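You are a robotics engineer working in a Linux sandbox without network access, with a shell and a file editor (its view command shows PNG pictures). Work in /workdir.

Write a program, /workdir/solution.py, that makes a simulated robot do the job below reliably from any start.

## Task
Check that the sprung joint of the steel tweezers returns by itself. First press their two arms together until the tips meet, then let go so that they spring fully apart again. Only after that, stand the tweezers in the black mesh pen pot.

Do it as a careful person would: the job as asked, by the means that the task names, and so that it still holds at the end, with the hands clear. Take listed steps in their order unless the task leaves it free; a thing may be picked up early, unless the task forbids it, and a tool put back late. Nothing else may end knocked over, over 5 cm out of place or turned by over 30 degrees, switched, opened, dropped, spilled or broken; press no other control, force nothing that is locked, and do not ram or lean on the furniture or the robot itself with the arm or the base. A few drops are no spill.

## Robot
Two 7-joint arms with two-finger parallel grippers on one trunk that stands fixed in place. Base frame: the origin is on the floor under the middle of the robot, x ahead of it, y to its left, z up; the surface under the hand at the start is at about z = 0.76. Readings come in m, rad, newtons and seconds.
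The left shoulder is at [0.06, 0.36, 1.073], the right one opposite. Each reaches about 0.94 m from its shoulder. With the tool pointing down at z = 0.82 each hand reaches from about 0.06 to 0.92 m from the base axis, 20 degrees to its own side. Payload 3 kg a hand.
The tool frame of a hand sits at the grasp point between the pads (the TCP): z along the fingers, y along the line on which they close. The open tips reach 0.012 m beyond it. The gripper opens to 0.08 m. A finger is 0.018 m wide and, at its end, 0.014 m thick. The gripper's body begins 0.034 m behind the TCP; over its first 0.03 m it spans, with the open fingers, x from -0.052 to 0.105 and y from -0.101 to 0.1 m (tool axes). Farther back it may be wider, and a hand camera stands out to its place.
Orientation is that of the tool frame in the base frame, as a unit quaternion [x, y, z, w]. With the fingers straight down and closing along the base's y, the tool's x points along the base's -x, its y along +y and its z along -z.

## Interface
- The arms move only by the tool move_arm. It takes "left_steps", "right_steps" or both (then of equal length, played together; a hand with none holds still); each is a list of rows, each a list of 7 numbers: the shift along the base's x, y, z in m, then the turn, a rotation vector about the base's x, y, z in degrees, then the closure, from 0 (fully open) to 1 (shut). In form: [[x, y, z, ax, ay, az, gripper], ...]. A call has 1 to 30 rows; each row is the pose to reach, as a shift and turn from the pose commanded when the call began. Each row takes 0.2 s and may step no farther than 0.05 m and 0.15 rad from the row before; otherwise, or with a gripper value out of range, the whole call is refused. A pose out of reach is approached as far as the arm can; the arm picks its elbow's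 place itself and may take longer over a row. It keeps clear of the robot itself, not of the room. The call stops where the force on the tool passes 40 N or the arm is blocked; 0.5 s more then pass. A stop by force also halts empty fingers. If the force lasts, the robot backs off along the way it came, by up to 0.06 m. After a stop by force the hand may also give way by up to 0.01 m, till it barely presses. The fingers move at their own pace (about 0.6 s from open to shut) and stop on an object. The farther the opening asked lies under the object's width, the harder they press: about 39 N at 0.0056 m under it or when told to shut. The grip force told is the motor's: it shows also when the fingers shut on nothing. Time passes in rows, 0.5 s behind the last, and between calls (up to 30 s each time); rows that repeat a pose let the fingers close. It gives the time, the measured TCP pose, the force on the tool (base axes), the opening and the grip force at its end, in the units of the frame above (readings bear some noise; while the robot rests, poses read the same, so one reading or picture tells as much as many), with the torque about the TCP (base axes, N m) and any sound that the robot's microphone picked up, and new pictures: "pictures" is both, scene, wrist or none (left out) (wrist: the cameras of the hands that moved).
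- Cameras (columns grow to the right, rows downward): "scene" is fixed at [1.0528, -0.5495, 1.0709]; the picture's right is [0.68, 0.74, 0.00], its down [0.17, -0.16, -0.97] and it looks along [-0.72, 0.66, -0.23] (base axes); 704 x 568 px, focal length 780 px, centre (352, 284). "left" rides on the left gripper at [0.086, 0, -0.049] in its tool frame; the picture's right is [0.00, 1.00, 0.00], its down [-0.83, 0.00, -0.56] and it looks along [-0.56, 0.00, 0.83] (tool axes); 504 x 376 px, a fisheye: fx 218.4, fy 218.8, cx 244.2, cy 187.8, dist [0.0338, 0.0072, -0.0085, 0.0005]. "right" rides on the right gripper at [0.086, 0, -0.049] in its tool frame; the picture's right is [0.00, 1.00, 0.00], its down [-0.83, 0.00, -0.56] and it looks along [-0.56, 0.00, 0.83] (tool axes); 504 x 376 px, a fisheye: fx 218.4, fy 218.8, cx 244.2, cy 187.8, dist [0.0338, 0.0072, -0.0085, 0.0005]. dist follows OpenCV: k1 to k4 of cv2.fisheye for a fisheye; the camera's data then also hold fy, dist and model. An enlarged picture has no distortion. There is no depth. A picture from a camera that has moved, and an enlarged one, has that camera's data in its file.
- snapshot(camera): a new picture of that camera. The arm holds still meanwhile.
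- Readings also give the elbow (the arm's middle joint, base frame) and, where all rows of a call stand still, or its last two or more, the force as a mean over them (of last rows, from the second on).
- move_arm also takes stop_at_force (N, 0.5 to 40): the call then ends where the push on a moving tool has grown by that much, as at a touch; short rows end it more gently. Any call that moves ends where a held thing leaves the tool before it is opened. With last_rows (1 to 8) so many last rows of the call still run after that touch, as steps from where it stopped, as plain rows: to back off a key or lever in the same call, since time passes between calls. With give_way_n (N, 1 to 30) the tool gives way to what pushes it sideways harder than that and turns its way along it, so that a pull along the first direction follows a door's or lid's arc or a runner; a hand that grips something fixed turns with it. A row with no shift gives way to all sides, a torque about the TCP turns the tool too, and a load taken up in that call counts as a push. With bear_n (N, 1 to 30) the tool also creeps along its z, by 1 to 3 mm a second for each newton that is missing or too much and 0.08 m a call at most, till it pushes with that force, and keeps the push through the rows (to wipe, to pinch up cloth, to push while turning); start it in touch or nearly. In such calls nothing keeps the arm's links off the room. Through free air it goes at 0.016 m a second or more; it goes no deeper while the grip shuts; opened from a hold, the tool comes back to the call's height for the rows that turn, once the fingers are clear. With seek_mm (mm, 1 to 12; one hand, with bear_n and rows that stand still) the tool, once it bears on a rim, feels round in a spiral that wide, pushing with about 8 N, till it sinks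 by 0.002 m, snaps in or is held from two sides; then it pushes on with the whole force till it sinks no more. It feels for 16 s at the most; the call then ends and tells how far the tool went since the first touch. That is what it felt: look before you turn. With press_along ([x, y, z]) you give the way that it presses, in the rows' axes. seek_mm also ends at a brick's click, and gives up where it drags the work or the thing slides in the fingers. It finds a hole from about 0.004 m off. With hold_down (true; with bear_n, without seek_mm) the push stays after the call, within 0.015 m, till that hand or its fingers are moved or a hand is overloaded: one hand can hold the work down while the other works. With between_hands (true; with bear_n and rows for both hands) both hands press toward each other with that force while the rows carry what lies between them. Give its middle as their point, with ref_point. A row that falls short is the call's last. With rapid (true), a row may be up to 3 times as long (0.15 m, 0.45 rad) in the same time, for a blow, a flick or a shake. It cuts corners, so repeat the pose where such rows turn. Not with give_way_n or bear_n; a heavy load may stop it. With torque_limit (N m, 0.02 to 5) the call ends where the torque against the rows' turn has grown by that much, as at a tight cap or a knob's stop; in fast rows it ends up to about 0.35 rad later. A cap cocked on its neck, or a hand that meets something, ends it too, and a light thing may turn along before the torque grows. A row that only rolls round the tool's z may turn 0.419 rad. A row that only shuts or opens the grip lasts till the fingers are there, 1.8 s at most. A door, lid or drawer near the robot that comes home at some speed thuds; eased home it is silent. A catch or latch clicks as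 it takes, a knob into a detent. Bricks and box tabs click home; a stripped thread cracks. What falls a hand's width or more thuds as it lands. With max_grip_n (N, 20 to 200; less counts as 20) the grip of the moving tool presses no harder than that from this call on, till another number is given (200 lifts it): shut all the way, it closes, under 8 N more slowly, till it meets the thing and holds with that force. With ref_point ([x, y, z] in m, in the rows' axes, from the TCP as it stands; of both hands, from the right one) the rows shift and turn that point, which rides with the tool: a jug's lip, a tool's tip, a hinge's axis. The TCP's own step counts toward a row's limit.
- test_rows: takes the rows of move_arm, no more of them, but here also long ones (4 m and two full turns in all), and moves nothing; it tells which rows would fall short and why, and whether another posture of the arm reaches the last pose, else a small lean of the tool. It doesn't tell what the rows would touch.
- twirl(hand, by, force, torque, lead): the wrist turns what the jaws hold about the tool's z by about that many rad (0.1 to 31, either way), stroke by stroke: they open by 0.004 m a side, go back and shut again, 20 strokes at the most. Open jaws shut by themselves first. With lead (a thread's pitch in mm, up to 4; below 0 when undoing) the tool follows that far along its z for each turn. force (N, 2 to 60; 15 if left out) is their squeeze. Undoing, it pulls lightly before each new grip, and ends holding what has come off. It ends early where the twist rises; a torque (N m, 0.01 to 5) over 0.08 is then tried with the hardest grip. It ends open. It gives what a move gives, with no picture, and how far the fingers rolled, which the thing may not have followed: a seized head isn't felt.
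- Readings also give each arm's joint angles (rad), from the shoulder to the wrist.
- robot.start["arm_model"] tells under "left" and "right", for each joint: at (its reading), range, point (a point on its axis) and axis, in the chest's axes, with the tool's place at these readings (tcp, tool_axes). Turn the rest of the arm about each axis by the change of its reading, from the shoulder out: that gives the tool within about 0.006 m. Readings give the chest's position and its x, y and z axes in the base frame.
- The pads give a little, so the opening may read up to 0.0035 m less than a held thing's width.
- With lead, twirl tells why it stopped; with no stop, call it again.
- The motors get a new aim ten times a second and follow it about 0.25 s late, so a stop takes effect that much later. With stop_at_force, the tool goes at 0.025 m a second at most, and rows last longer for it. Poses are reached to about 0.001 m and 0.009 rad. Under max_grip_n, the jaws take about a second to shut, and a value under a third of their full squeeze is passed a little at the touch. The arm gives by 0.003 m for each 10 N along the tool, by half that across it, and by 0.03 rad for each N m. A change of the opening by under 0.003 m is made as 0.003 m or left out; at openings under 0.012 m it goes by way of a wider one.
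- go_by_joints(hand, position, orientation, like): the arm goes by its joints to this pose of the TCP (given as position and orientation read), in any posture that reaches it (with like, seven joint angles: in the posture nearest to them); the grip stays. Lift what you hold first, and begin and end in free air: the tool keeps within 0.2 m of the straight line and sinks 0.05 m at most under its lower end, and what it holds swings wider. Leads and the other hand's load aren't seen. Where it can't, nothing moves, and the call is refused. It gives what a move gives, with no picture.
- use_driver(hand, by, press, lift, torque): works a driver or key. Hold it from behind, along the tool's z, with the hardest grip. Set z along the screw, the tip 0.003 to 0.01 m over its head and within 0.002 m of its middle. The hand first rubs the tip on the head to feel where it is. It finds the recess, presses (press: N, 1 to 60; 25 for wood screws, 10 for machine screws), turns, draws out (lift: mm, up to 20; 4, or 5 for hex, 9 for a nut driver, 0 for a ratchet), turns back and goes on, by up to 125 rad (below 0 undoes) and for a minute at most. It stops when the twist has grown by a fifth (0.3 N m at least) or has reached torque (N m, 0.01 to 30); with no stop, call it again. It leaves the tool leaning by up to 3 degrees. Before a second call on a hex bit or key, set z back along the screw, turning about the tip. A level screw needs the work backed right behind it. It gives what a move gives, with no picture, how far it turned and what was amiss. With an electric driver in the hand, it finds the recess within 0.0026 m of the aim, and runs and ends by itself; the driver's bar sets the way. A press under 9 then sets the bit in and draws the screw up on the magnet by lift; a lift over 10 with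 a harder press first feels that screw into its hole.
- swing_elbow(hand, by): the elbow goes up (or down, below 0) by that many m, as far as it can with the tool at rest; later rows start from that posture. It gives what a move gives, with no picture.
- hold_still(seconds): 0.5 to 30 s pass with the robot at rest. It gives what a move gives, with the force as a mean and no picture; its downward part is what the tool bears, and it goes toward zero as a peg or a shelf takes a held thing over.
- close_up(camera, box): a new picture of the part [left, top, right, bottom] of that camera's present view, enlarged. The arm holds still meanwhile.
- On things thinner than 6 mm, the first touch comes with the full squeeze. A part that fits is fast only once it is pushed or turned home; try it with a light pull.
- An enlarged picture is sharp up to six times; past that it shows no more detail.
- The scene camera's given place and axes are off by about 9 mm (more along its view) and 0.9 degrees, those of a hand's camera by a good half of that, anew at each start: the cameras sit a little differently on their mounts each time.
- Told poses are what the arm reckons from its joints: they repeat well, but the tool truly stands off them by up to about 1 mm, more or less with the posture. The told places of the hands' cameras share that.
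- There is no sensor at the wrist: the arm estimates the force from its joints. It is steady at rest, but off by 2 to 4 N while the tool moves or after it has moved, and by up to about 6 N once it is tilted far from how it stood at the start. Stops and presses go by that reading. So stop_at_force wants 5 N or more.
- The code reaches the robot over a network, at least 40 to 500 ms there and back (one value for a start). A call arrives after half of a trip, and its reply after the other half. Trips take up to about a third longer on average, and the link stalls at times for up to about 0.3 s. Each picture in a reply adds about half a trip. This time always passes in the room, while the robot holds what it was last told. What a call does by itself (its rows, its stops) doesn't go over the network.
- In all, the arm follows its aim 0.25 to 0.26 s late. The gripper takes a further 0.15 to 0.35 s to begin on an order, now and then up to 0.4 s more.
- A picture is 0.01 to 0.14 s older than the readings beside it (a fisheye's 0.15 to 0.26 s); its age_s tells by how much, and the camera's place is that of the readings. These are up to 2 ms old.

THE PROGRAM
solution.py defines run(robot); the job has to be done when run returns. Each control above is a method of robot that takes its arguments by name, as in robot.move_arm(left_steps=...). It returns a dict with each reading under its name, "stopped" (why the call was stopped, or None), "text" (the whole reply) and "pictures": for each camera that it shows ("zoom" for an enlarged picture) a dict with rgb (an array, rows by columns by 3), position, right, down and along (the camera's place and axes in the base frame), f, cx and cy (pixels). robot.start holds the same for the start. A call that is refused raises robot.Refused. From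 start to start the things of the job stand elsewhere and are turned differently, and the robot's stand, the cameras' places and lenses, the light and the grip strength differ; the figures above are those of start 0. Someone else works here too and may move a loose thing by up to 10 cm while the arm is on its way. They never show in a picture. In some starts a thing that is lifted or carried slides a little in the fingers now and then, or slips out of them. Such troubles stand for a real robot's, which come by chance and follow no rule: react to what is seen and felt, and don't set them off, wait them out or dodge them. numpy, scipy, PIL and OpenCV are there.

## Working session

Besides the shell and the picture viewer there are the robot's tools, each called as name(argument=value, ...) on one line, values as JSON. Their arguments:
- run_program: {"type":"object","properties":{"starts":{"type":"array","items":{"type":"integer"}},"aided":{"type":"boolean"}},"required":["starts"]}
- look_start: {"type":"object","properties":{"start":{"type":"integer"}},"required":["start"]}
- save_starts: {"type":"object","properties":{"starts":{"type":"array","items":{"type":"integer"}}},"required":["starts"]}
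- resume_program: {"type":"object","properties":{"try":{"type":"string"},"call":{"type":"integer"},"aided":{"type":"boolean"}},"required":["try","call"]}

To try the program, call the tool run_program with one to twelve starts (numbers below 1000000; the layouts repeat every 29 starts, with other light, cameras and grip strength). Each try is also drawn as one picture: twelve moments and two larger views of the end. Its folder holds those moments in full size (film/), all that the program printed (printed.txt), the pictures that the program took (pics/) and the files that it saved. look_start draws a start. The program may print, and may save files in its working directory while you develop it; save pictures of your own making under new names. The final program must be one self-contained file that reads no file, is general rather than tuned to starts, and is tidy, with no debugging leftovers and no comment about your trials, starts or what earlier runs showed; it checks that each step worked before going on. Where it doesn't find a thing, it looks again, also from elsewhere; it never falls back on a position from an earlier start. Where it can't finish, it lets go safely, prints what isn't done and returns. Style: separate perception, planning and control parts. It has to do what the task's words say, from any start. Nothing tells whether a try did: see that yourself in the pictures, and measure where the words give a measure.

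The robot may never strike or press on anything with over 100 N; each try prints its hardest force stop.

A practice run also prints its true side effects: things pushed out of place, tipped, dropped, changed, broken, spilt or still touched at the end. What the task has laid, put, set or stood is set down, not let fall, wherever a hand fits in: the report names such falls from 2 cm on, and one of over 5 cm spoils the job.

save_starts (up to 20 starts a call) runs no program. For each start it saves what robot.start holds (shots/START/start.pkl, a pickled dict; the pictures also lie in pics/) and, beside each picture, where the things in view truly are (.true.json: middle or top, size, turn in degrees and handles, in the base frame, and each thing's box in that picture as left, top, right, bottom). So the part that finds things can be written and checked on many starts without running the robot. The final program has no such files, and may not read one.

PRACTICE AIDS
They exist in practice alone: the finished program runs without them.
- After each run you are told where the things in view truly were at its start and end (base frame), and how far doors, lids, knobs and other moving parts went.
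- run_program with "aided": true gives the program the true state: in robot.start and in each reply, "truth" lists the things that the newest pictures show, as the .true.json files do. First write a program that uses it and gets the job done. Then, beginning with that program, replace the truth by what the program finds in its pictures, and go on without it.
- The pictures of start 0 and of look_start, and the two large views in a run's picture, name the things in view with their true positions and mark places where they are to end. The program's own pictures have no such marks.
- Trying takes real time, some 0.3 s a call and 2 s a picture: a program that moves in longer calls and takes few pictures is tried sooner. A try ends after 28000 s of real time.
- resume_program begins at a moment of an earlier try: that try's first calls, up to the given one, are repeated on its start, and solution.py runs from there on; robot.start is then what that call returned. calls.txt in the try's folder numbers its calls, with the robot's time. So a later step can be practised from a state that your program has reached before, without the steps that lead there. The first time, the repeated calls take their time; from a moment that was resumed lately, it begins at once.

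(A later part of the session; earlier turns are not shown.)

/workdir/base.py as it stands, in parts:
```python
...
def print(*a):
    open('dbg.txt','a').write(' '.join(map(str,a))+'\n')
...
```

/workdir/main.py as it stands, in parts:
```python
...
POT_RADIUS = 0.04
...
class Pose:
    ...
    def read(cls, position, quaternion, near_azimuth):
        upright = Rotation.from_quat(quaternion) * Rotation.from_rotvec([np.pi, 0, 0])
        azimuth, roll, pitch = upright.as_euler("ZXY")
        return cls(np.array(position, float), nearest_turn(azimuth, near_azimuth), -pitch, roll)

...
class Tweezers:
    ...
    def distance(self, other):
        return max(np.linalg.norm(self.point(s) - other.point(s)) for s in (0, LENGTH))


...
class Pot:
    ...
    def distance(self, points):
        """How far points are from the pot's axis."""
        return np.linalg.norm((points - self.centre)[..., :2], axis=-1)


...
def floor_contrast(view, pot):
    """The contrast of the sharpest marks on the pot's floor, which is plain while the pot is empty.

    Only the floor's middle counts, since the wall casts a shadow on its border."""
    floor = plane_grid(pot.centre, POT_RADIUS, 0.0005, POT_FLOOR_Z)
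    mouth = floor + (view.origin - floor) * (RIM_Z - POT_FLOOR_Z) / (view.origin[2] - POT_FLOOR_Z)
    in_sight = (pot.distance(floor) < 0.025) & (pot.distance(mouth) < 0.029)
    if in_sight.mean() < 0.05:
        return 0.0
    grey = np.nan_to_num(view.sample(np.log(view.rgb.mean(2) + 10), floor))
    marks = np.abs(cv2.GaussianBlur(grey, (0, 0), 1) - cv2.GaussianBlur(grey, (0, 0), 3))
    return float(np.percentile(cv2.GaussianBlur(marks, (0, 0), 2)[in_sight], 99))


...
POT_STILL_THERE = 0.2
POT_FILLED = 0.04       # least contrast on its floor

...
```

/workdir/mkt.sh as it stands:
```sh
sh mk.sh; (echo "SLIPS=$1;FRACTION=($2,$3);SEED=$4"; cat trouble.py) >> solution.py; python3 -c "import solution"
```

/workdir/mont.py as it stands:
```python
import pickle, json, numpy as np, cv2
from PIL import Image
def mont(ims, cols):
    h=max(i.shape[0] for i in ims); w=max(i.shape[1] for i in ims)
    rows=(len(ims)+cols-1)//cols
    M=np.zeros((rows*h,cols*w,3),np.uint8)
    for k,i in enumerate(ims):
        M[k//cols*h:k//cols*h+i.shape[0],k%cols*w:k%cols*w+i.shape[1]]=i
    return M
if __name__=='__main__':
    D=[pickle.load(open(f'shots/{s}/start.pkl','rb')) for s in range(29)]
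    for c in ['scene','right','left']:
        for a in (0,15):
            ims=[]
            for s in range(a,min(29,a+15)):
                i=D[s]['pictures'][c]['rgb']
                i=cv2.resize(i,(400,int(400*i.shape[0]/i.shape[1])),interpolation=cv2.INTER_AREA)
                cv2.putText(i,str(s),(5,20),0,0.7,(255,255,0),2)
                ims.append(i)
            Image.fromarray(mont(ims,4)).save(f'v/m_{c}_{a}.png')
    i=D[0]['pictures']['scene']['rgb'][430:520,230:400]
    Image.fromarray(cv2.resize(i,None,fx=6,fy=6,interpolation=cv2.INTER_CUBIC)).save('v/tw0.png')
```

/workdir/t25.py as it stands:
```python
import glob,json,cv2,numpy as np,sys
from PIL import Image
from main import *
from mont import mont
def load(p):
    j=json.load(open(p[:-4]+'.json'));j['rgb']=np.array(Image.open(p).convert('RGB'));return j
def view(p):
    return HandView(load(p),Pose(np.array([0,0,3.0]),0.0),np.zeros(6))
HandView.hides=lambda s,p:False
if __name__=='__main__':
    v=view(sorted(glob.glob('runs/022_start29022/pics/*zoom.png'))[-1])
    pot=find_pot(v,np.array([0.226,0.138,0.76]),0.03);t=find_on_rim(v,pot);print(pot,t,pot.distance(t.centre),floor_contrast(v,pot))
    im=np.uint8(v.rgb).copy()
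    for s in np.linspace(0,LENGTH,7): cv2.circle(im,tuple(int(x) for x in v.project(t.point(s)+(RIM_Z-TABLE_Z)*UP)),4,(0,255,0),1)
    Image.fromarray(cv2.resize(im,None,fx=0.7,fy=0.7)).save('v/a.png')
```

```bash
cd /workdir && python3 - <<'E'
s=open('main.py').read()
def rep(a,b):
    global s
    assert s.count(a)==1,a
    s=s.replace(a,b)
rep("""    Only the floor's middle counts, since the wall casts a shadow on its border.""","""    Only changes around the pot's axis count, since the wall casts a ring of shadow on the floor.""")
rep("(pot.distance(floor) < 0.025) & (pot.distance(mouth) < 0.029)","np.maximum(pot.distance(floor), pot.distance(mouth)) < POT_RADIUS - 0.008")
rep('''    marks = np.abs(cv2.GaussianBlur(grey, (0, 0), 1) - cv2.GaussianBlur(grey, (0, 0), 3))
''','''    slope_y, slope_x = np.gradient(cv2.GaussianBlur(grey, (0, 0), 0.7))
    x, y, _ = np.moveaxis(floor - pot.centre, -1, 0)
    marks = np.abs(x * slope_y - y * slope_x) / (np.hypot(x, y) + 1e-6)
''')
rep("POT_FILLED = 0.04 ","POT_FILLED = 0.03 ")
open('main.py','w').write(s)
E
sed -n '/^def floor_contrast/,/^# ---/p' main.py; python3 - <<'E'
from t25 import *
import pickle
R=[(f,floor_contrast(V[0],q)) for d,V,q,f in pickle.load(open('finals4.pkl','rb'))]
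print(max(c for f,c in R if not f),sorted(round(c,3) for f,c in R if f)[:4])
E
cp main.py main_v6.py; sh mkt.sh 2 0.4 0.85 23
```

```text
def floor_contrast(view, pot):
    """The contrast of the sharpest marks on the pot's floor, which is plain while the pot is empty.

    Only changes around the pot's axis count, since the wall casts a ring of shadow on the floor."""
    floor = plane_grid(pot.centre, POT_RADIUS, 0.0005, POT_FLOOR_Z)
    mouth = floor + (view.origin - floor) * (RIM_Z - POT_FLOOR_Z) / (view.origin[2] - POT_FLOOR_Z)
    in_sight = np.maximum(pot.distance(floor), pot.distance(mouth)) < POT_RADIUS - 0.008
    if in_sight.mean() < 0.05:
        return 0.0
    grey = np.nan_to_num(view.sample(np.log(view.rgb.mean(2) + 10), floor))
    slope_y, slope_x = np.gradient(cv2.GaussianBlur(grey, (0, 0), 0.7))
    x, y, _ = np.moveaxis(floor - pot.centre, -1, 0)
    marks = np.abs(x * slope_y - y * slope_x) / (np.hypot(x, y) + 1e-6)
    return float(np.percentile(cv2.GaussianBlur(marks, (0, 0), 2)[in_sight], 99))


# ---------------------------------------------------------------------------------------------
0.021569716188737594 [0.0, 0.04, 0.043, 0.048]
```

run_program(starts=[22,14,6], aided=true)

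```text
start 22: the program ran to its end; ended at 351 s after 222 calls; force stops 0; side effects: none; picture: runs/023_start22/film.png
truly, at the start (base frame, m): tweezers arm middle [0.591, -0.066, 0.767], turned to -0.0 degrees (shut 0.0, open 4.0); tweezers middle [0.584, -0.056, 0.767], turned 0.0 degrees; pen pot top [0.226, 0.138, 0.764], turned 103.0 degrees; plywood disc middle [0.55, -0.25, 0.763], turned -50.0 degrees; plastic grass tuft middle [0.677, 0.083, 0.769], turned -102.0 degrees; plywood disc middle [0.68, -0.25, 0.763], turned -90.0 degrees; hard rubber glue board middle [0.59, -0.06, 0.761], turned -88.0 degrees; glue gun trigger middle [0.806, 0.129, 0.776], turned to -0.0 degrees (shut 0.0, open 20.0); glue gun middle [0.796, 0.12, 0.776], turned -90.0 degrees; glue gun cord middle [0.829, 0.128, 0.774]; glue stick in the gun middle [0.824, 0.055, 0.774], slid to -0.0 (shut 0.0, open 0.045); pen pot middle [0.226, 0.138, 0.809], turned 103.0 degrees; bulb tester switch middle [0.794, -0.24, 0.785], turned to -11.0 degrees (shut -11.0, open 11.0)
truly, at the end (base frame, m): tweezers arm middle [0.223, 0.14, 0.823], turned to -0.0 degrees (shut 0.0, open 4.0); tweezers middle [0.222, 0.131, 0.816], turned 49.0 degrees; pen pot top [0.228, 0.137, 0.764], turned 107.0 degrees; pen pot middle [0.228, 0.137, 0.809], turned 107.0 degrees; wide craft stick middle [0.614, 0.613, 0.761], turned -23.0 degrees
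truly, parts that move: tweezers arm turns from 0 (shut) to 4 (open) degrees: -0 at the start, -0 to 4.1 on the way, -0 at the end; glue gun trigger turns from 0 (shut) to 20 (open) degrees: -0 at the start, -0 to -0 on the way, -0 at the end; glue stick in the gun slides from 0 (shut) to 45 (open) mm: -0 at the start, -0 to -0 on the way, -0 at the end; bulb tester switch turns from -11 (shut) to 11 (open) degrees: -11 at the start, -11 to -11 on the way, -11 at the end; socket box switch turns from -11 (shut) to 11 (open) degrees: 11 at the start, 11 to 11 on the way, 11 at the end; glue gun switch slides from 0 (shut) to 6 (open) mm: -0 at the start, -0 to -0 on the way, -0 at the end
Done: the tips met and sprang apart, and the tweezers stand in the pot.

start 14: the program ran to its end; ended at 242 s after 182 calls; force stops 0; side effects: none; picture: runs/023_start14/film.png
truly, at the start (base frame, m): tweezers arm middle [0.591, -0.166, 0.767], turned to -0.0 degrees (shut 0.0, open 4.0); tweezers middle [0.584, -0.156, 0.767], turned 0.0 degrees; pen pot top [0.318, -0.005, 0.764], turned 157.0 degrees; pen pot middle [0.318, -0.005, 0.809], turned 157.0 degrees; plywood disc middle [0.55, -0.35, 0.763], turned -50.0 degrees; plastic grass tuft middle [0.677, -0.017, 0.769], turned -102.0 degrees; plywood disc middle [0.68, -0.35, 0.763], turned -90.0 degrees; hard rubber glue board middle [0.59, -0.16, 0.761], turned -88.0 degrees; bulb tester switch middle [0.794, -0.34, 0.785], turned to -11.0 degrees (shut -11.0, open 11.0); glue gun trigger middle [0.806, 0.029, 0.776], turned to -0.0 degrees (shut 0.0, open 20.0); glue gun middle [0.796, 0.02, 0.776], turned -90.0 degrees; glue gun cord middle [0.829, 0.028, 0.774]; glue stick in the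 gun middle [0.824, -0.045, 0.774], slid to -0.0 (shut 0.0, open 0.045)
truly, at the end (base frame, m): tweezers arm middle [0.307, 0.006, 0.824], turned to -0.0 degrees (shut 0.0, open 4.0); tweezers middle [0.306, -0.005, 0.82], turned 67.0 degrees; pen pot top [0.317, -0.005, 0.764], turned 157.0 degrees; pen pot middle [0.317, -0.005, 0.809], turned 157.0 degrees; hard rubber glue board middle [0.59, -0.16, 0.761], turned -88.0 degrees
truly, parts that move: tweezers arm turns from 0 (shut) to 4 (open) degrees: -0 at the start, -0 to 4.1 on the way, -0 at the end; bulb tester switch turns from -11 (shut) to 11 (open) degrees: -11 at the start, -11 to -11 on the way, -11 at the end; glue gun trigger turns from 0 (shut) to 20 (open) degrees: -0 at the start, -0 to -0 on the way, -0 at the end; glue stick in the gun slides from 0 (shut) to 45 (open) mm: -0 at the start, -0 to -0 on the way, -0 at the end; glue gun switch slides from 0 (shut) to 6 (open) mm: -0 at the start, -0 to -0 on the way, -0 at the end
Done: the tips met and sprang apart, and the tweezers stand in the pot.

start 6: the program ran to its end; ended at 350 s after 245 calls; force stops 0; side effects: none; picture: runs/023_start6/film.png
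truly, at the start (base frame, m): tweezers arm middle [0.641, -0.066, 0.767], turned to -0.0 degrees (shut 0.0, open 4.0); tweezers middle [0.634, -0.056, 0.767], turned 0.0 degrees; pen pot top [0.572, 0.258, 0.764], turned 48.0 degrees; pen pot middle [0.572, 0.258, 0.809], turned 48.0 degrees; plywood disc middle [0.6, -0.25, 0.763], turned -50.0 degrees; hard rubber glue board middle [0.64, -0.06, 0.761], turned -88.0 degrees; plywood disc middle [0.73, -0.25, 0.763], turned -90.0 degrees; plastic grass tuft middle [0.727, 0.083, 0.769], turned -102.0 degrees; bulb tester switch middle [0.844, -0.24, 0.785], turned to -11.0 degrees (shut -11.0, open 11.0)
truly, at the end (base frame, m): tweezers arm middle [0.577, 0.282, 0.831], turned to -0.0 degrees (shut 0.0, open 4.0); tweezers middle [0.572, 0.273, 0.826], turned 63.0 degrees; pen pot top [0.57, 0.256, 0.764], turned 49.0 degrees; pen pot middle [0.57, 0.256, 0.809], turned 49.0 degrees; wood chip middle [0.678, 0.292, 0.761], turned -90.0 degrees; wood chip middle [0.722, 0.276, 0.761], turned -90.0 degrees; wood chip middle [0.736, 0.277, 0.761], turned -90.0 degrees; plastic grass tuft middle [0.727, 0.082, 0.77], turned -101.0 degrees; glue gun switch middle [0.815, 0.108, 0.788], slid to -0.0 (shut 0.0, open 0.006); glue gun trigger middle [0.856, 0.129, 0.776], turned to -0.0 degrees (shut 0.0, open 20.0); hard rubber glue board middle [0.64, -0.06, 0.761], turned -88.0 degrees; glue gun middle [0.846, 0.12, 0.776], turned -90.0 degrees; glue gun cord middle [0.879, 0.128, 0.774]; glue stick in the gun middle [0.874, 0.055, 0.774], slid to -0.0 (shut 0.0, open 0.045); wide craft stick middle [0.664, 0.613, 0.761], turned -23.0 degrees
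truly, parts that move: tweezers arm turns from 0 (shut) to 4 (open) degrees: -0 at the start, -0 to 4.1 on the way, -0 at the end; bulb tester switch turns from -11 (shut) to 11 (open) degrees: -11 at the start, -11 to -11 on the way, -11 at the end; glue stick in the gun slides from 0 (shut) to 45 (open) mm: -0 at the start, -0 to -0 on the way, -0 at the end; glue gun trigger turns from 0 (shut) to 20 (open) degrees: -0 at the start, -0 to -0 on the way, -0 at the end; glue gun switch slides from 0 (shut) to 6 (open) mm: -0 at the start, -0 to -0 on the way, -0 at the end
Done: the tips met and sprang apart, and the tweezers stand in the pot.
```

```bash
cd /workdir && cp main.py solution.py && python3 -c "import solution" && awk 'length>120' solution.py; grep -n "open(\|pickle\|truth\|TROUBLE\|_d(" solution.py; grep -n "#" solution.py | grep -v -- "-----" | cut -c1-150; python3 -c "print([n%29 for n in (58022,191406,73561,408877,12790,655120,286035,930412,5017,361958,847203,109644)])"
```

```text
17:# Geometry
99:# Perception: the camera
180:    # The whole pictures are aligned first, so that a repeating pattern cannot lead the spots astray.
230:# Perception: the tweezers
243:    score: float = 0.0      # how much of the outline a picture bore out, up to 1
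244:    squeeze: float = 0.0    # 0 when fully apart, about 1 when the tips meet
414:# Perception: the pot
420:    score: float    # how much of the rim and the foot a picture bore out, up to 1
479:# Planning
483:PARKED = np.array([0.35, 0.66, 1.12])           # where the left hand waits
484:WORK_SPOT = np.array([0.60, -0.15, TABLE_Z])    # in front of the right arm; looking begins here
486:CAMERA = np.array([0.086, 0.0, -0.049])         # tool frame
487:CLEAR_SIGHT = np.array([-0.42, 0.0, 0.91])      # from the camera, well past the fingertips
488:HAND_BOXES = np.array([[[-0.012, -0.04, -0.034], [0.012, 0.04, 0.012]],     # fingers
489:                       [[-0.052, -0.105, -0.11], [0.04, 0.105, -0.034]],    # body
490:                       [[0.04, -0.03, -0.11], [0.11, 0.03, -0.03]],         # camera
491:                       [[-0.07, -0.07, -0.3], [0.07, 0.07, -0.11]]])        # wrist
493:SAFE_Z = RIM_Z + 0.045          # the hand passes over the pot
494:OVER_Z = TABLE_Z + 0.04         # the fingertips pass over lying tweezers
495:TOUCH_Z = TABLE_Z + 0.015       # the fingertips are on the table
496:ON_RIM_Z = RIM_Z + 0.018        # the fingertips are just above the rim
497:LOWEST_IN_POT = RIM_Z - 0.005   # the hand's body is just clear of the rim
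498:GRASP_TILT = np.radians(35)     # toward the tips, so that these can later point down
499:LEAN = np.radians(12)           # of the tweezers as they are set down
578:SQUEEZING = Grasp(0.06)     # on the ribs
579:HOLDING = Grasp(0.028)      # clear of the taper, yet at the rim when the tweezers stand in the pot
632:# Control: one arm
701:# Control: the job
705:TWEEZERS_SEEN = 0.62    # least scores that count as a sighting
713:POT_FILLED = 0.03       # least contrast on its floor
725:    # Getting about and finding things
793:    # Taking the tweezers and laying them down
906:    # At the pot
1000:    # The steps of the job
[22, 6, 17, 6, 1, 10, 8, 5, 0, 9, 26, 24]
```

run_program(starts=[58022,191406,73561,408877,12790,655120,286035,930412,5017,361958,847203,109644])

```text
start 58022: the program ran to its end; ended at 102 s after 65 calls; force stops 0; side effects: none; picture: runs/024_start58022/film.png
truly, at the start (base frame, m): tweezers arm middle [0.591, -0.066, 0.767], turned to -0.0 degrees (shut 0.0, open 4.0); tweezers middle [0.584, -0.056, 0.767], turned 0.0 degrees; pen pot top [0.226, 0.138, 0.764], turned 103.0 degrees; plywood disc middle [0.55, -0.25, 0.763], turned -50.0 degrees; plastic grass tuft middle [0.677, 0.083, 0.769], turned -102.0 degrees; plywood disc middle [0.68, -0.25, 0.763], turned -90.0 degrees; glue gun switch middle [0.765, 0.108, 0.788], slid to -0.0 (shut 0.0, open 0.006); bulb tester switch middle [0.794, -0.24, 0.785], turned to -11.0 degrees (shut -11.0, open 11.0); glue gun trigger middle [0.806, 0.129, 0.776], turned to -0.0 degrees (shut 0.0, open 20.0); hard rubber glue board middle [0.59, -0.06, 0.761], turned -88.0 degrees; glue gun middle [0.796, 0.12, 0.776], turned -90.0 degrees; glue gun cord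 middle [0.829, 0.128, 0.774]; glue stick in the gun middle [0.824, 0.055, 0.774], slid to -0.0 (shut 0.0, open 0.045); pen pot middle [0.226, 0.138, 0.809], turned 103.0 degrees; bulb tester cord middle [0.948, -0.262, 0.808]
truly, at the end (base frame, m): tweezers arm middle [0.206, 0.14, 0.833], turned to -0.0 degrees (shut 0.0, open 4.0); tweezers middle [0.206, 0.147, 0.823], turned -75.0 degrees; pen pot top [0.226, 0.138, 0.764], turned 103.0 degrees; pen pot middle [0.226, 0.138, 0.809], turned 103.0 degrees; wide craft stick middle [0.614, 0.613, 0.761], turned -23.0 degrees
truly, parts that move: tweezers arm turns from 0 (shut) to 4 (open) degrees: -0 at the start, -0 to 4.1 on the way, -0 at the end; glue gun switch slides from 0 (shut) to 6 (open) mm: -0 at the start, -0 to -0 on the way, -0 at the end; bulb tester switch turns from -11 (shut) to 11 (open) degrees: -11 at the start, -11 to -11 on the way, -11 at the end; glue gun trigger turns from 0 (shut) to 20 (open) degrees: -0 at the start, -0 to -0 on the way, -0 at the end; glue stick in the gun slides from 0 (shut) to 45 (open) mm: -0 at the start, -0 to -0 on the way, -0 at the end; socket box switch turns from -11 (shut) to 11 (open) degrees: 11 at the start, 11 to 11 on the way, 11 at the end
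Done: the tips met and sprang apart, and the tweezers stand in the pot.

start 191406: the program ran to its end; ended at 93 s after 72 calls; force stops 0; side effects: none; picture: runs/024_start191406/film.png
truly, at the start (base frame, m): tweezers arm middle [0.641, -0.066, 0.767], turned to -0.0 degrees (shut 0.0, open 4.0); tweezers middle [0.634, -0.056, 0.767], turned 0.0 degrees; pen pot top [0.572, 0.258, 0.764], turned 48.0 degrees; pen pot middle [0.572, 0.258, 0.809], turned 48.0 degrees; plywood disc middle [0.6, -0.25, 0.763], turned -50.0 degrees; plywood disc middle [0.73, -0.25, 0.763], turned -90.0 degrees; plastic grass tuft middle [0.727, 0.083, 0.769], turned -102.0 degrees; hard rubber glue board middle [0.64, -0.06, 0.761], turned -88.0 degrees; bulb tester switch middle [0.844, -0.24, 0.785], turned to -11.0 degrees (shut -11.0, open 11.0); glue gun switch middle [0.815, 0.108, 0.788], slid to -0.0 (shut 0.0, open 0.006); glue gun trigger middle [0.856, 0.129, 0.776], turned to -0.0 degrees (shut 0.0, open 20.0); glue gun middle [0.846, 0.12, 0.776], turned -90.0 degrees; glue gun cord middle [0.879, 0.128, 0.774]; glue stick in the gun middle [0.874, 0.055, 0.774], slid to -0.0 (shut 0.0, open 0.045); bulb tester cord middle [0.998, -0.262, 0.808]
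truly, at the end (base frame, m): tweezers arm middle [0.574, 0.283, 0.832], turned to -0.0 degrees (shut 0.0, open 4.0); tweezers middle [0.578, 0.275, 0.825], turned 133.0 degrees; pen pot top [0.572, 0.258, 0.764], turned 48.0 degrees; pen pot middle [0.572, 0.258, 0.809], turned 48.0 degrees; wood chip middle [0.678, 0.292, 0.761], turned -90.0 degrees; wood chip middle [0.722, 0.276, 0.761], turned -90.0 degrees; plastic grass tuft middle [0.727, 0.083, 0.769], turned -102.0 degrees; glue gun switch middle [0.815, 0.108, 0.788], slid to -0.0 (shut 0.0, open 0.006); glue gun trigger middle [0.856, 0.129, 0.776], turned to -0.0 degrees (shut 0.0, open 20.0); hard rubber glue board middle [0.64, -0.06, 0.761], turned -88.0 degrees; glue gun middle [0.846, 0.12, 0.776], turned -90.0 degrees; glue gun cord middle [0.879, 0.128, 0.774]; glue stick in the gun middle [0.874, 0.055, 0.774], slid to -0.0 (shut 0.0, open 0.045); wide craft stick middle [0.664, 0.613, 0.761], turned -23.0 degrees
truly, parts that move: tweezers arm turns from 0 (shut) to 4 (open) degrees: -0 at the start, -0 to 4.1 on the way, -0 at the end; bulb tester switch turns from -11 (shut) to 11 (open) degrees: -11 at the start, -11 to -11 on the way, -11 at the end; glue gun switch slides from 0 (shut) to 6 (open) mm: -0 at the start, -0 to -0 on the way, -0 at the end; glue gun trigger turns from 0 (shut) to 20 (open) degrees: -0 at the start, -0 to -0 on the way, -0 at the end; glue stick in the gun slides from 0 (shut) to 45 (open) mm: -0 at the start, -0 to -0 on the way, -0 at the end
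Done: the tips met and sprang apart, and the tweezers stand in the pot.

start 73561: the program ran to its end; ended at 98 s after 65 calls; force stops 0; side effects: none; picture: runs/024_start73561/film.png
truly, at the start (base frame, m): tweezers arm middle [0.591, -0.166, 0.767], turned to -0.0 degrees (shut 0.0, open 4.0); tweezers middle [0.584, -0.156, 0.767], turned 0.0 degrees; pen pot top [0.276, 0.044, 0.764], turned -132.0 degrees; plywood disc middle [0.55, -0.35, 0.763], turned -50.0 degrees; plywood disc middle [0.68, -0.35, 0.763], turned -90.0 degrees; bulb tester switch middle [0.794, -0.34, 0.785], turned to -11.0 degrees (shut -11.0, open 11.0); hard rubber glue board middle [0.59, -0.16, 0.761], turned -88.0 degrees; pen pot middle [0.276, 0.044, 0.809], turned -132.0 degrees; plastic grass tuft middle [0.677, -0.017, 0.769], turned -102.0 degrees; glue gun trigger middle [0.806, 0.029, 0.776], turned to -0.0 degrees (shut 0.0, open 20.0)
truly, at the end (base frame, m): tweezers arm middle [0.271, 0.041, 0.823], turned to -0.0 degrees (shut 0.0, open 4.0); tweezers middle [0.273, 0.049, 0.816], turned -64.0 degrees; pen pot top [0.276, 0.044, 0.764], turned -132.0 degrees; pen pot middle [0.276, 0.044, 0.809], turned -132.0 degrees
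truly, parts that move: tweezers arm turns from 0 (shut) to 4 (open) degrees: -0 at the start, -0 to 4.1 on the way, -0 at the end; bulb tester switch turns from -11 (shut) to 11 (open) degrees: -11 at the start, -11 to -11 on the way, -11 at the end; glue gun trigger turns from 0 (shut) to 20 (open) degrees: -0 at the start, -0 to -0 on the way, -0 at the end; glue stick in the gun slides from 0 (shut) to 45 (open) mm: -0 at the start, -0 to -0 on the way, -0 at the end; socket box switch turns from -11 (shut) to 11 (open) degrees: 11 at the start, 11 to 11 on the way, 11 at the end; glue gun switch slides from 0 (shut) to 6 (open) mm: -0 at the start, -0 to -0 on the way, -0 at the end
Done: the tips met and sprang apart, and the tweezers stand in the pot.

start 408877: the program ran to its end; ended at 113 s after 86 calls; force stops 0; side effects: none; picture: runs/024_start408877/film.png
truly, at the start (base frame, m): tweezers arm middle [0.641, -0.066, 0.767], turned to -0.0 degrees (shut 0.0, open 4.0); tweezers middle [0.634, -0.056, 0.767], turned 0.0 degrees; pen pot top [0.572, 0.258, 0.764], turned 48.0 degrees; pen pot middle [0.572, 0.258, 0.809], turned 48.0 degrees; plywood disc middle [0.6, -0.25, 0.763], turned -50.0 degrees; plywood disc middle [0.73, -0.25, 0.763], turned -90.0 degrees; hard rubber glue board middle [0.64, -0.06, 0.761], turned -88.0 degrees; plastic grass tuft middle [0.727, 0.083, 0.769], turned -102.0 degrees; bulb tester switch middle [0.844, -0.24, 0.785], turned to -11.0 degrees (shut -11.0, open 11.0); glue gun trigger middle [0.856, 0.129, 0.776], turned to -0.0 degrees (shut 0.0, open 20.0)
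truly, at the end (base frame, m): tweezers arm middle [0.587, 0.281, 0.835], turned to -0.0 degrees (shut 0.0, open 4.0); tweezers middle [0.592, 0.274, 0.826], turned 138.0 degrees; pen pot top [0.572, 0.258, 0.764], turned 48.0 degrees; pen pot middle [0.572, 0.258, 0.809], turned 48.0 degrees; wood chip middle [0.678, 0.292, 0.761], turned -90.0 degrees; wood chip middle [0.722, 0.276, 0.761], turned -90.0 degrees; wood chip middle [0.736, 0.277, 0.761], turned -90.0 degrees; plastic grass tuft middle [0.727, 0.083, 0.769], turned -102.0 degrees; glue gun trigger middle [0.856, 0.129, 0.776], turned to -0.0 degrees (shut 0.0, open 20.0); hard rubber glue board middle [0.64, -0.06, 0.761], turned -88.0 degrees; glue gun middle [0.846, 0.12, 0.776], turned -90.0 degrees; glue gun cord middle [0.879, 0.128, 0.774]; glue stick in the gun middle [0.874, 0.055, 0.774], slid to -0.0 (shut 0.0, open 0.045); wide craft stick middle [0.664, 0.613, 0.761], turned -23.0 degrees
truly, parts that move: tweezers arm turns from 0 (shut) to 4 (open) degrees: -0 at the start, -0 to 4.1 on the way, -0 at the end; bulb tester switch turns from -11 (shut) to 11 (open) degrees: -11 at the start, -11 to -11 on the way, -11 at the end; glue gun trigger turns from 0 (shut) to 20 (open) degrees: -0 at the start, -0 to -0 on the way, -0 at the end; glue stick in the gun slides from 0 (shut) to 45 (open) mm: -0 at the start, -0 to -0 on the way, -0 at the end; socket box switch turns from -11 (shut) to 11 (open) degrees: 11 at the start, 11 to 11 on the way, 11 at the end; glue gun switch slides from 0 (shut) to 6 (open) mm: -0 at the start, -0 to -0 on the way, -0 at the end
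Done: the tips met and sprang apart, and the tweezers stand in the pot.

start 12790: the program ran to its end; ended at 116 s after 65 calls; force stops 0; side effects: none; picture: runs/024_start12790/film.png
truly, at the start (base frame, m): tweezers arm middle [0.591, -0.066, 0.767], turned to -0.0 degrees (shut 0.0, open 4.0); tweezers middle [0.584, -0.056, 0.767], turned 0.0 degrees; pen pot top [0.326, 0.056, 0.764], turned -165.0 degrees; plywood disc middle [0.55, -0.25, 0.763], turned -50.0 degrees; plastic grass tuft middle [0.677, 0.083, 0.769], turned -102.0 degrees; pen pot middle [0.326, 0.056, 0.809], turned -165.0 degrees; hard rubber glue board middle [0.59, -0.06, 0.761], turned -88.0 degrees; plywood disc middle [0.68, -0.25, 0.763], turned -90.0 degrees; glue gun trigger middle [0.806, 0.129, 0.776], turned to -0.0 degrees (shut 0.0, open 20.0); glue gun middle [0.796, 0.12, 0.776], turned -90.0 degrees; glue gun cord middle [0.829, 0.128, 0.774]; glue stick in the gun middle [0.824, 0.055, 0.774], slid to -0.0 (shut 0.0, open 0.045); bulb tester switch middle [0.794, -0.24, 0.785], turned to -11.0 degrees (shut -11.0, open 11.0)
truly, at the end (base frame, m): tweezers arm middle [0.312, 0.062, 0.823], turned to -0.0 degrees (shut 0.0, open 4.0); tweezers middle [0.323, 0.061, 0.82], turned 174.0 degrees; pen pot top [0.326, 0.056, 0.764], turned -165.0 degrees; pen pot middle [0.326, 0.056, 0.809], turned -165.0 degrees; hard rubber glue board middle [0.59, -0.06, 0.761], turned -88.0 degrees; wide craft stick middle [0.614, 0.613, 0.761], turned -23.0 degrees
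truly, parts that move: tweezers arm turns from 0 (shut) to 4 (open) degrees: -0 at the start, -0 to 4.1 on the way, -0 at the end; glue gun trigger turns from 0 (shut) to 20 (open) degrees: -0 at the start, -0 to -0 on the way, -0 at the end; glue stick in the gun slides from 0 (shut) to 45 (open) mm: -0 at the start, -0 to -0 on the way, -0 at the end; bulb tester switch turns from -11 (shut) to 11 (open) degrees: -11 at the start, -11 to -11 on the way, -11 at the end; socket box switch turns from -11 (shut) to 11 (open) degrees: 11 at the start, 11 to 11 on the way, 11 at the end; glue gun switch slides from 0 (shut) to 6 (open) mm: -0 at the start, -0 to -0 on the way, -0 at the end
Done: the tips met and sprang apart, and the tweezers stand in the pot.

start 655120: the program ran to its end; ended at 100 s after 64 calls; force stops 0; side effects: none; picture: runs/024_start655120/film.png
truly, at the start (base frame, m): tweezers arm middle [0.591, -0.066, 0.767], turned to -0.0 degrees (shut 0.0, open 4.0); tweezers middle [0.584, -0.056, 0.767], turned 0.0 degrees; pen pot top [0.397, 0.043, 0.764], turned 117.0 degrees; plywood disc middle [0.55, -0.25, 0.763], turned -50.0 degrees; plastic grass tuft middle [0.677, 0.083, 0.769], turned -102.0 degrees; wood chip middle [0.672, 0.276, 0.761], turned -90.0 degrees; plywood disc middle [0.68, -0.25, 0.763], turned -90.0 degrees; glue gun switch middle [0.765, 0.108, 0.788], slid to -0.0 (shut 0.0, open 0.006); glue gun trigger middle [0.806, 0.129, 0.776], turned to -0.0 degrees (shut 0.0, open 20.0); glue gun middle [0.796, 0.12, 0.776], turned -90.0 degrees; bulb tester switch middle [0.794, -0.24, 0.785], turned to -11.0 degrees (shut -11.0, open 11.0); glue gun cord middle [0.829, 0.128, 0.774]; hard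 rubber glue board middle [0.59, -0.06, 0.761], turned -88.0 degrees; glue stick in the gun middle [0.824, 0.055, 0.774], slid to -0.0 (shut 0.0, open 0.045); pen pot middle [0.397, 0.043, 0.809], turned 117.0 degrees
truly, at the end (base frame, m): tweezers arm middle [0.39, 0.044, 0.824], turned to -0.0 degrees (shut 0.0, open 4.0); tweezers middle [0.396, 0.051, 0.816], turned -98.0 degrees; pen pot top [0.397, 0.043, 0.764], turned 117.0 degrees; pen pot middle [0.397, 0.043, 0.809], turned 117.0 degrees; hard rubber glue board middle [0.59, -0.06, 0.761], turned -88.0 degrees; plastic grass tuft middle [0.677, 0.083, 0.769], turned -102.0 degrees; wide craft stick middle [0.614, 0.613, 0.761], turned -23.0 degrees
truly, parts that move: tweezers arm turns from 0 (shut) to 4 (open) degrees: -0 at the start, -0 to 4.1 on the way, -0 at the end; glue gun switch slides from 0 (shut) to 6 (open) mm: -0 at the start, -0 to -0 on the way, -0 at the end; glue gun trigger turns from 0 (shut) to 20 (open) degrees: -0 at the start, -0 to -0 on the way, -0 at the end; bulb tester switch turns from -11 (shut) to 11 (open) degrees: -11 at the start, -11 to -11 on the way, -11 at the end; glue stick in the gun slides from 0 (shut) to 45 (open) mm: -0 at the start, -0 to -0 on the way, -0 at the end; socket box switch turns from -11 (shut) to 11 (open) degrees: 11 at the start, 11 to 11 on the way, 11 at the end
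Done: the tips met and sprang apart, and the tweezers stand in the pot.

start 286035: the program ran to its end; ended at 111 s after 66 calls; force stops 0; side effects: none; picture: runs/024_start286035/film.png
truly, at the start (base frame, m): tweezers arm middle [0.641, -0.116, 0.767], turned to -0.0 degrees (shut 0.0, open 4.0); tweezers middle [0.634, -0.106, 0.767], turned 0.0 degrees; pen pot top [0.358, 0.336, 0.764], turned -12.0 degrees; plywood disc middle [0.6, -0.3, 0.763], turned -50.0 degrees; pen pot middle [0.358, 0.336, 0.809], turned -12.0 degrees; plastic grass tuft middle [0.727, 0.033, 0.769], turned -102.0 degrees; hard rubber glue board middle [0.64, -0.11, 0.761], turned -88.0 degrees; glue gun switch middle [0.815, 0.058, 0.788], slid to -0.0 (shut 0.0, open 0.006); plywood disc middle [0.73, -0.3, 0.763], turned -90.0 degrees; glue gun trigger middle [0.856, 0.079, 0.776], turned to -0.0 degrees (shut 0.0, open 20.0); glue gun middle [0.846, 0.07, 0.776], turned -90.0 degrees; glue gun cord middle [0.879, 0.079, 0.774]; bulb tester switch middle [0.845, -0.29, 0.785], turned to -11.0 degrees (shut -11.0, open 11.0); wide craft stick middle [0.663, 0.563, 0.761], turned -23.0 degrees
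truly, at the end (base frame, m): tweezers arm middle [0.353, 0.342, 0.824], turned to -0.0 degrees (shut 0.0, open 4.0); tweezers middle [0.362, 0.344, 0.817], turned -138.0 degrees; pen pot top [0.358, 0.336, 0.764], turned -12.0 degrees; pen pot middle [0.358, 0.336, 0.809], turned -12.0 degrees; wood chip middle [0.722, 0.227, 0.761], turned -90.0 degrees
truly, parts that move: tweezers arm turns from 0 (shut) to 4 (open) degrees: -0 at the start, -0 to 4.1 on the way, -0 at the end; glue gun switch slides from 0 (shut) to 6 (open) mm: -0 at the start, -0 to -0 on the way, -0 at the end; glue gun trigger turns from 0 (shut) to 20 (open) degrees: -0 at the start, -0 to -0 on the way, -0 at the end; bulb tester switch turns from -11 (shut) to 11 (open) degrees: -11 at the start, -11 to -11 on the way, -11 at the end; glue stick in the gun slides from 0 (shut) to 45 (open) mm: -0 at the start, -0 to -0 on the way, -0 at the end
Done: the tips met and sprang apart, and the tweezers stand in the pot.

start 930412: the program ran to its end; ended at 101 s after 64 calls; force stops 0; side effects: none; picture: runs/024_start930412/film.png
truly, at the start (base frame, m): tweezers arm middle [0.591, -0.166, 0.767], turned to -0.0 degrees (shut 0.0, open 4.0); tweezers middle [0.584, -0.156, 0.767], turned 0.0 degrees; pen pot top [0.475, 0.075, 0.764], turned 27.0 degrees; pen pot middle [0.475, 0.075, 0.809], turned 27.0 degrees; plywood disc middle [0.55, -0.35, 0.763], turned -50.0 degrees; plastic grass tuft middle [0.677, -0.017, 0.769], turned -102.0 degrees; plywood disc middle [0.68, -0.35, 0.763], turned -90.0 degrees; glue gun switch middle [0.765, 0.008, 0.788], slid to -0.0 (shut 0.0, open 0.006); hard rubber glue board middle [0.59, -0.16, 0.761],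 turned -88.0 degrees; glue gun trigger middle [0.806, 0.029, 0.776], turned to -0.0 degrees (shut 0.0, open 20.0); glue gun middle [0.796, 0.02, 0.776], turned -90.0 degrees; glue gun cord middle [0.829, 0.029, 0.774]; glue stick in the gun middle [0.824, -0.045, 0.774], slid to -0.0 (shut 0.0, open 0.045); bulb tester switch middle [0.795, -0.34, 0.785], turned to -11.0 degrees (shut -11.0, open 11.0)
truly, at the end (base frame, m): tweezers arm middle [0.467, 0.079, 0.823], turned to -0.0 degrees (shut 0.0, open 4.0); tweezers middle [0.476, 0.083, 0.817], turned -125.0 degrees; pen pot top [0.475, 0.075, 0.764], turned 27.0 degrees; pen pot middle [0.475, 0.075, 0.809], turned 27.0 degrees; plastic grass tuft middle [0.677, -0.017, 0.769], turned -102.0 degrees; hard rubber glue board middle [0.59, -0.16, 0.761], turned -88.0 degrees; glue gun switch middle [0.765, 0.008, 0.788], slid to -0.0 (shut 0.0, open 0.006); glue gun trigger middle [0.806, 0.029, 0.776], turned to -0.0 degrees (shut 0.0, open 20.0)
truly, parts that move: tweezers arm turns from 0 (shut) to 4 (open) degrees: -0 at the start, -0 to 4.1 on the way, -0 at the end; glue gun switch slides from 0 (shut) to 6 (open) mm: -0 at the start, -0 to -0 on the way, -0 at the end; glue gun trigger turns from 0 (shut) to 20 (open) degrees: -0 at the start, -0 to -0 on the way, -0 at the end; glue stick in the gun slides from 0 (shut) to 45 (open) mm: -0 at the start, -0 to -0 on the way, -0 at the end; bulb tester switch turns from -11 (shut) to 11 (open) degrees: -11 at the start, -11 to -11 on the way, -11 at the end
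Done: the tips met and sprang apart, and the tweezers stand in the pot.

start 5017: the program ran to its end; ended at 120 s after 65 calls; force stops 0; side effects: none; picture: runs/024_start5017/film.png
truly, at the start (base frame, m): tweezers arm middle [0.591, -0.166, 0.767], turned to -0.0 degrees (shut 0.0, open 4.0); tweezers middle [0.584, -0.156, 0.767], turned 0.0 degrees; pen pot top [0.399, 0.235, 0.764], turned 29.0 degrees; plywood disc middle [0.55, -0.35, 0.763], turned -50.0 degrees; pen pot middle [0.399, 0.235, 0.809], turned 29.0 degrees; wood chip middle [0.672, 0.176, 0.761], turned -90.0 degrees; plywood disc middle [0.68, -0.35, 0.763], turned -90.0 degrees; plastic grass tuft middle [0.677, -0.017, 0.769], turned -102.0 degrees; hard rubber glue board middle [0.59, -0.16, 0.761], turned -88.0 degrees; glue gun trigger middle [0.806, 0.029, 0.776], turned to -0.0 degrees (shut 0.0, open 20.0); bulb tester switch middle [0.794, -0.34, 0.785], turned to -11.0 degrees (shut -11.0, open 11.0); glue gun middle [0.796, 0.02, 0.776], turned -90.0 degrees; glue gun cord middle [0.829, 0.028, 0.774]; glue stick in the gun middle [0.824, -0.045, 0.774], slid to -0.0 (shut 0.0, open 0.045)
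truly, at the end (base frame, m): tweezers arm middle [0.386, 0.251, 0.833], turned to -0.0 degrees (shut 0.0, open 4.0); tweezers middle [0.392, 0.256, 0.824], turned -117.0 degrees; pen pot top [0.399, 0.235, 0.764], turned 29.0 degrees; pen pot middle [0.399, 0.235, 0.809], turned 29.0 degrees; wood chip middle [0.672, 0.176, 0.761], turned -90.0 degrees; wide craft stick middle [0.614, 0.513, 0.761], turned -23.0 degrees
truly, parts that move: tweezers arm turns from 0 (shut) to 4 (open) degrees: -0 at the start, -0 to 4.1 on the way, -0 at the end; glue gun trigger turns from 0 (shut) to 20 (open) degrees: -0 at the start, -0 to -0 on the way, -0 at the end; bulb tester switch turns from -11 (shut) to 11 (open) degrees: -11 at the start, -11 to -11 on the way, -11 at the end; glue stick in the gun slides from 0 (shut) to 45 (open) mm: -0 at the start, -0 to -0 on the way, -0 at the end; glue gun switch slides from 0 (shut) to 6 (open) mm: -0 at the start, -0 to -0 on the way, -0 at the end
Done: the tips met and sprang apart, and the tweezers stand in the pot.

start 361958: the program ran to its end; ended at 98 s after 64 calls; force stops 0; side effects: none; picture: runs/024_start361958/film.png
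truly, at the start (base frame, m): tweezers arm middle [0.641, -0.116, 0.767], turned to -0.0 degrees (shut 0.0, open 4.0); tweezers middle [0.634, -0.106, 0.767], turned 0.0 degrees; pen pot top [0.5, 0.059, 0.764], turned 176.0 degrees; plastic grass tuft middle [0.727, 0.033, 0.769], turned -102.0 degrees; glue gun switch middle [0.815, 0.058, 0.788], slid to -0.0 (shut 0.0, open 0.006); pen pot middle [0.5, 0.059, 0.809], turned 176.0 degrees; plywood disc middle [0.6, -0.3, 0.763], turned -50.0 degrees; glue gun trigger middle [0.856, 0.079, 0.776], turned to -0.0 degrees (shut 0.0, open 20.0); glue gun middle [0.846, 0.07, 0.776], turned -90.0 degrees; glue gun cord middle [0.879, 0.078, 0.774]; hard rubber glue board middle [0.64, -0.11, 0.761], turned -88.0 degrees; glue stick in the gun middle [0.874, 0.005, 0.774], slid to -0.0 (shut 0.0, open 0.045); plywood disc middle [0.73, -0.3, 0.763], turned -90.0 degrees
truly, at the end (base frame, m): tweezers arm middle [0.488, 0.075, 0.832], turned to -0.0 degrees (shut 0.0, open 4.0); tweezers middle [0.494, 0.08, 0.823], turned -121.0 degrees; pen pot top [0.5, 0.059, 0.764], turned 176.0 degrees; pen pot middle [0.5, 0.059, 0.809], turned 176.0 degrees; plastic grass tuft middle [0.727, 0.033, 0.769], turned -102.0 degrees; hard rubber glue board middle [0.64, -0.11, 0.761], turned -88.0 degrees; glue gun switch middle [0.815, 0.058, 0.788], slid to -0.0 (shut 0.0, open 0.006); glue gun trigger middle [0.856, 0.079, 0.776], turned to -0.0 degrees (shut 0.0, open 20.0)
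truly, parts that move: tweezers arm turns from 0 (shut) to 4 (open) degrees: -0 at the start, -0 to 4.1 on the way, -0 at the end; glue gun switch slides from 0 (shut) to 6 (open) mm: -0 at the start, -0 to -0 on the way, -0 at the end; glue gun trigger turns from 0 (shut) to 20 (open) degrees: -0 at the start, -0 to -0 on the way, -0 at the end; glue stick in the gun slides from 0 (shut) to 45 (open) mm: -0 at the start, -0 to -0 on the way, -0 at the end; bulb tester switch turns from -11 (shut) to 11 (open) degrees: -11 at the start, -11 to -11 on the way, -11 at the end
Done: the tips met and sprang apart, and the tweezers stand in the pot.

start 847203: the program ran to its end; ended at 104 s after 64 calls; force stops 0; side effects: none; picture: runs/024_start847203/film.png
truly, at the start (base frame, m): tweezers arm middle [0.591, -0.166, 0.767], turned to -0.0 degrees (shut 0.0, open 4.0); tweezers middle [0.584, -0.156, 0.767], turned 0.0 degrees; pen pot top [0.298, -0.077, 0.764], turned 66.0 degrees; plastic grass tuft middle [0.677, -0.017, 0.769], turned -102.0 degrees; glue gun switch middle [0.765, 0.008, 0.788], slid to -0.0 (shut 0.0, open 0.006); plywood disc middle [0.55, -0.35, 0.763], turned -50.0 degrees; glue gun trigger middle [0.806, 0.029, 0.776], turned to -0.0 degrees (shut 0.0, open 20.0); hard rubber glue board middle [0.59, -0.16, 0.761], turned -88.0 degrees; glue gun middle [0.796, 0.02, 0.776], turned -90.0 degrees; glue gun cord middle [0.829, 0.029, 0.774]; glue stick in the gun middle [0.824, -0.045, 0.774], slid to -0.0 (shut 0.0, open 0.045); plywood disc middle [0.68, -0.35, 0.763], turned -90.0 degrees; pen pot middle [0.298, -0.077, 0.809], turned 66.0 degrees
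truly, at the end (base frame, m): tweezers arm middle [0.273, -0.082, 0.831], turned to -0.0 degrees (shut 0.0, open 4.0); tweezers middle [0.281, -0.075, 0.825], turned -126.0 degrees; pen pot top [0.298, -0.077, 0.764], turned 66.0 degrees; pen pot middle [0.298, -0.077, 0.809], turned 66.0 degrees; hard rubber glue board middle [0.59, -0.16, 0.761], turned -88.0 degrees
truly, parts that move: tweezers arm turns from 0 (shut) to 4 (open) degrees: -0 at the start, -0 to 4.1 on the way, -0 at the end; glue gun switch slides from 0 (shut) to 6 (open) mm: -0 at the start, -0 to -0 on the way, -0 at the end; glue gun trigger turns from 0 (shut) to 20 (open) degrees: -0 at the start, -0 to -0 on the way, -0 at the end; glue stick in the gun slides from 0 (shut) to 45 (open) mm: -0 at the start, -0 to -0 on the way, -0 at the end; bulb tester switch turns from -11 (shut) to 11 (open) degrees: -11 at the start, -11 to -11 on the way, -11 at the end
Done: the tips met and sprang apart, and the tweezers stand in the pot.

start 109644: the program ran to its end; ended at 97 s after 68 calls; force stops 0; side effects: none; picture: runs/024_start109644/film.png
truly, at the start (base frame, m): tweezers arm middle [0.591, -0.066, 0.767], turned to -0.0 degrees (shut 0.0, open 4.0); tweezers middle [0.584, -0.056, 0.767], turned 0.0 degrees; pen pot top [0.318, 0.035, 0.764], turned 96.0 degrees; plywood disc middle [0.55, -0.25, 0.763], turned -50.0 degrees; plywood disc middle [0.68, -0.25, 0.763], turned -90.0 degrees; plastic grass tuft middle [0.677, 0.083, 0.769], turned -102.0 degrees; bulb tester switch middle [0.795, -0.24, 0.785], turned to -11.0 degrees (shut -11.0, open 11.0); hard rubber glue board middle [0.59, -0.06, 0.761], turned -88.0 degrees; glue gun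 trigger middle [0.806, 0.129, 0.776], turned to -0.0 degrees (shut 0.0, open 20.0); glue gun middle [0.796, 0.12, 0.776], turned -90.0 degrees; pen pot middle [0.318, 0.035, 0.809], turned 96.0 degrees; glue gun cord middle [0.829, 0.129, 0.774]; glue stick in the gun middle [0.824, 0.055, 0.774], slid to -0.0 (shut 0.0, open 0.045)
truly, at the end (base frame, m): tweezers arm middle [0.313, 0.034, 0.824], turned to -0.0 degrees (shut 0.0, open 4.0); tweezers middle [0.317, 0.042, 0.816], turned -79.0 degrees; pen pot top [0.318, 0.035, 0.764], turned 96.0 degrees; pen pot middle [0.318, 0.035, 0.809], turned 96.0 degrees; hard rubber glue board middle [0.59, -0.06, 0.761], turned -88.0 degrees; wide craft stick middle [0.613, 0.613, 0.761], turned -23.0 degrees
truly, parts that move: tweezers arm turns from 0 (shut) to 4 (open) degrees: -0 at the start, -0 to 4.1 on the way, -0 at the end; bulb tester switch turns from -11 (shut) to 11 (open) degrees: -11 at the start, -11 to -11 on the way, -11 at the end; glue gun trigger turns from 0 (shut) to 20 (open) degrees: -0 at the start, -0 to -0 on the way, -0 at the end; glue stick in the gun slides from 0 (shut) to 45 (open) mm: -0 at the start, -0 to -0 on the way, -0 at the end; socket box switch turns from -11 (shut) to 11 (open) degrees: 11 at the start, 11 to 11 on the way, 11 at the end; glue gun switch slides from 0 (shut) to 6 (open) mm: -0 at the start, -0 to -0 on the way, -0 at the end
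Done: the tips met and sprang apart, and the tweezers stand in the pot.
```

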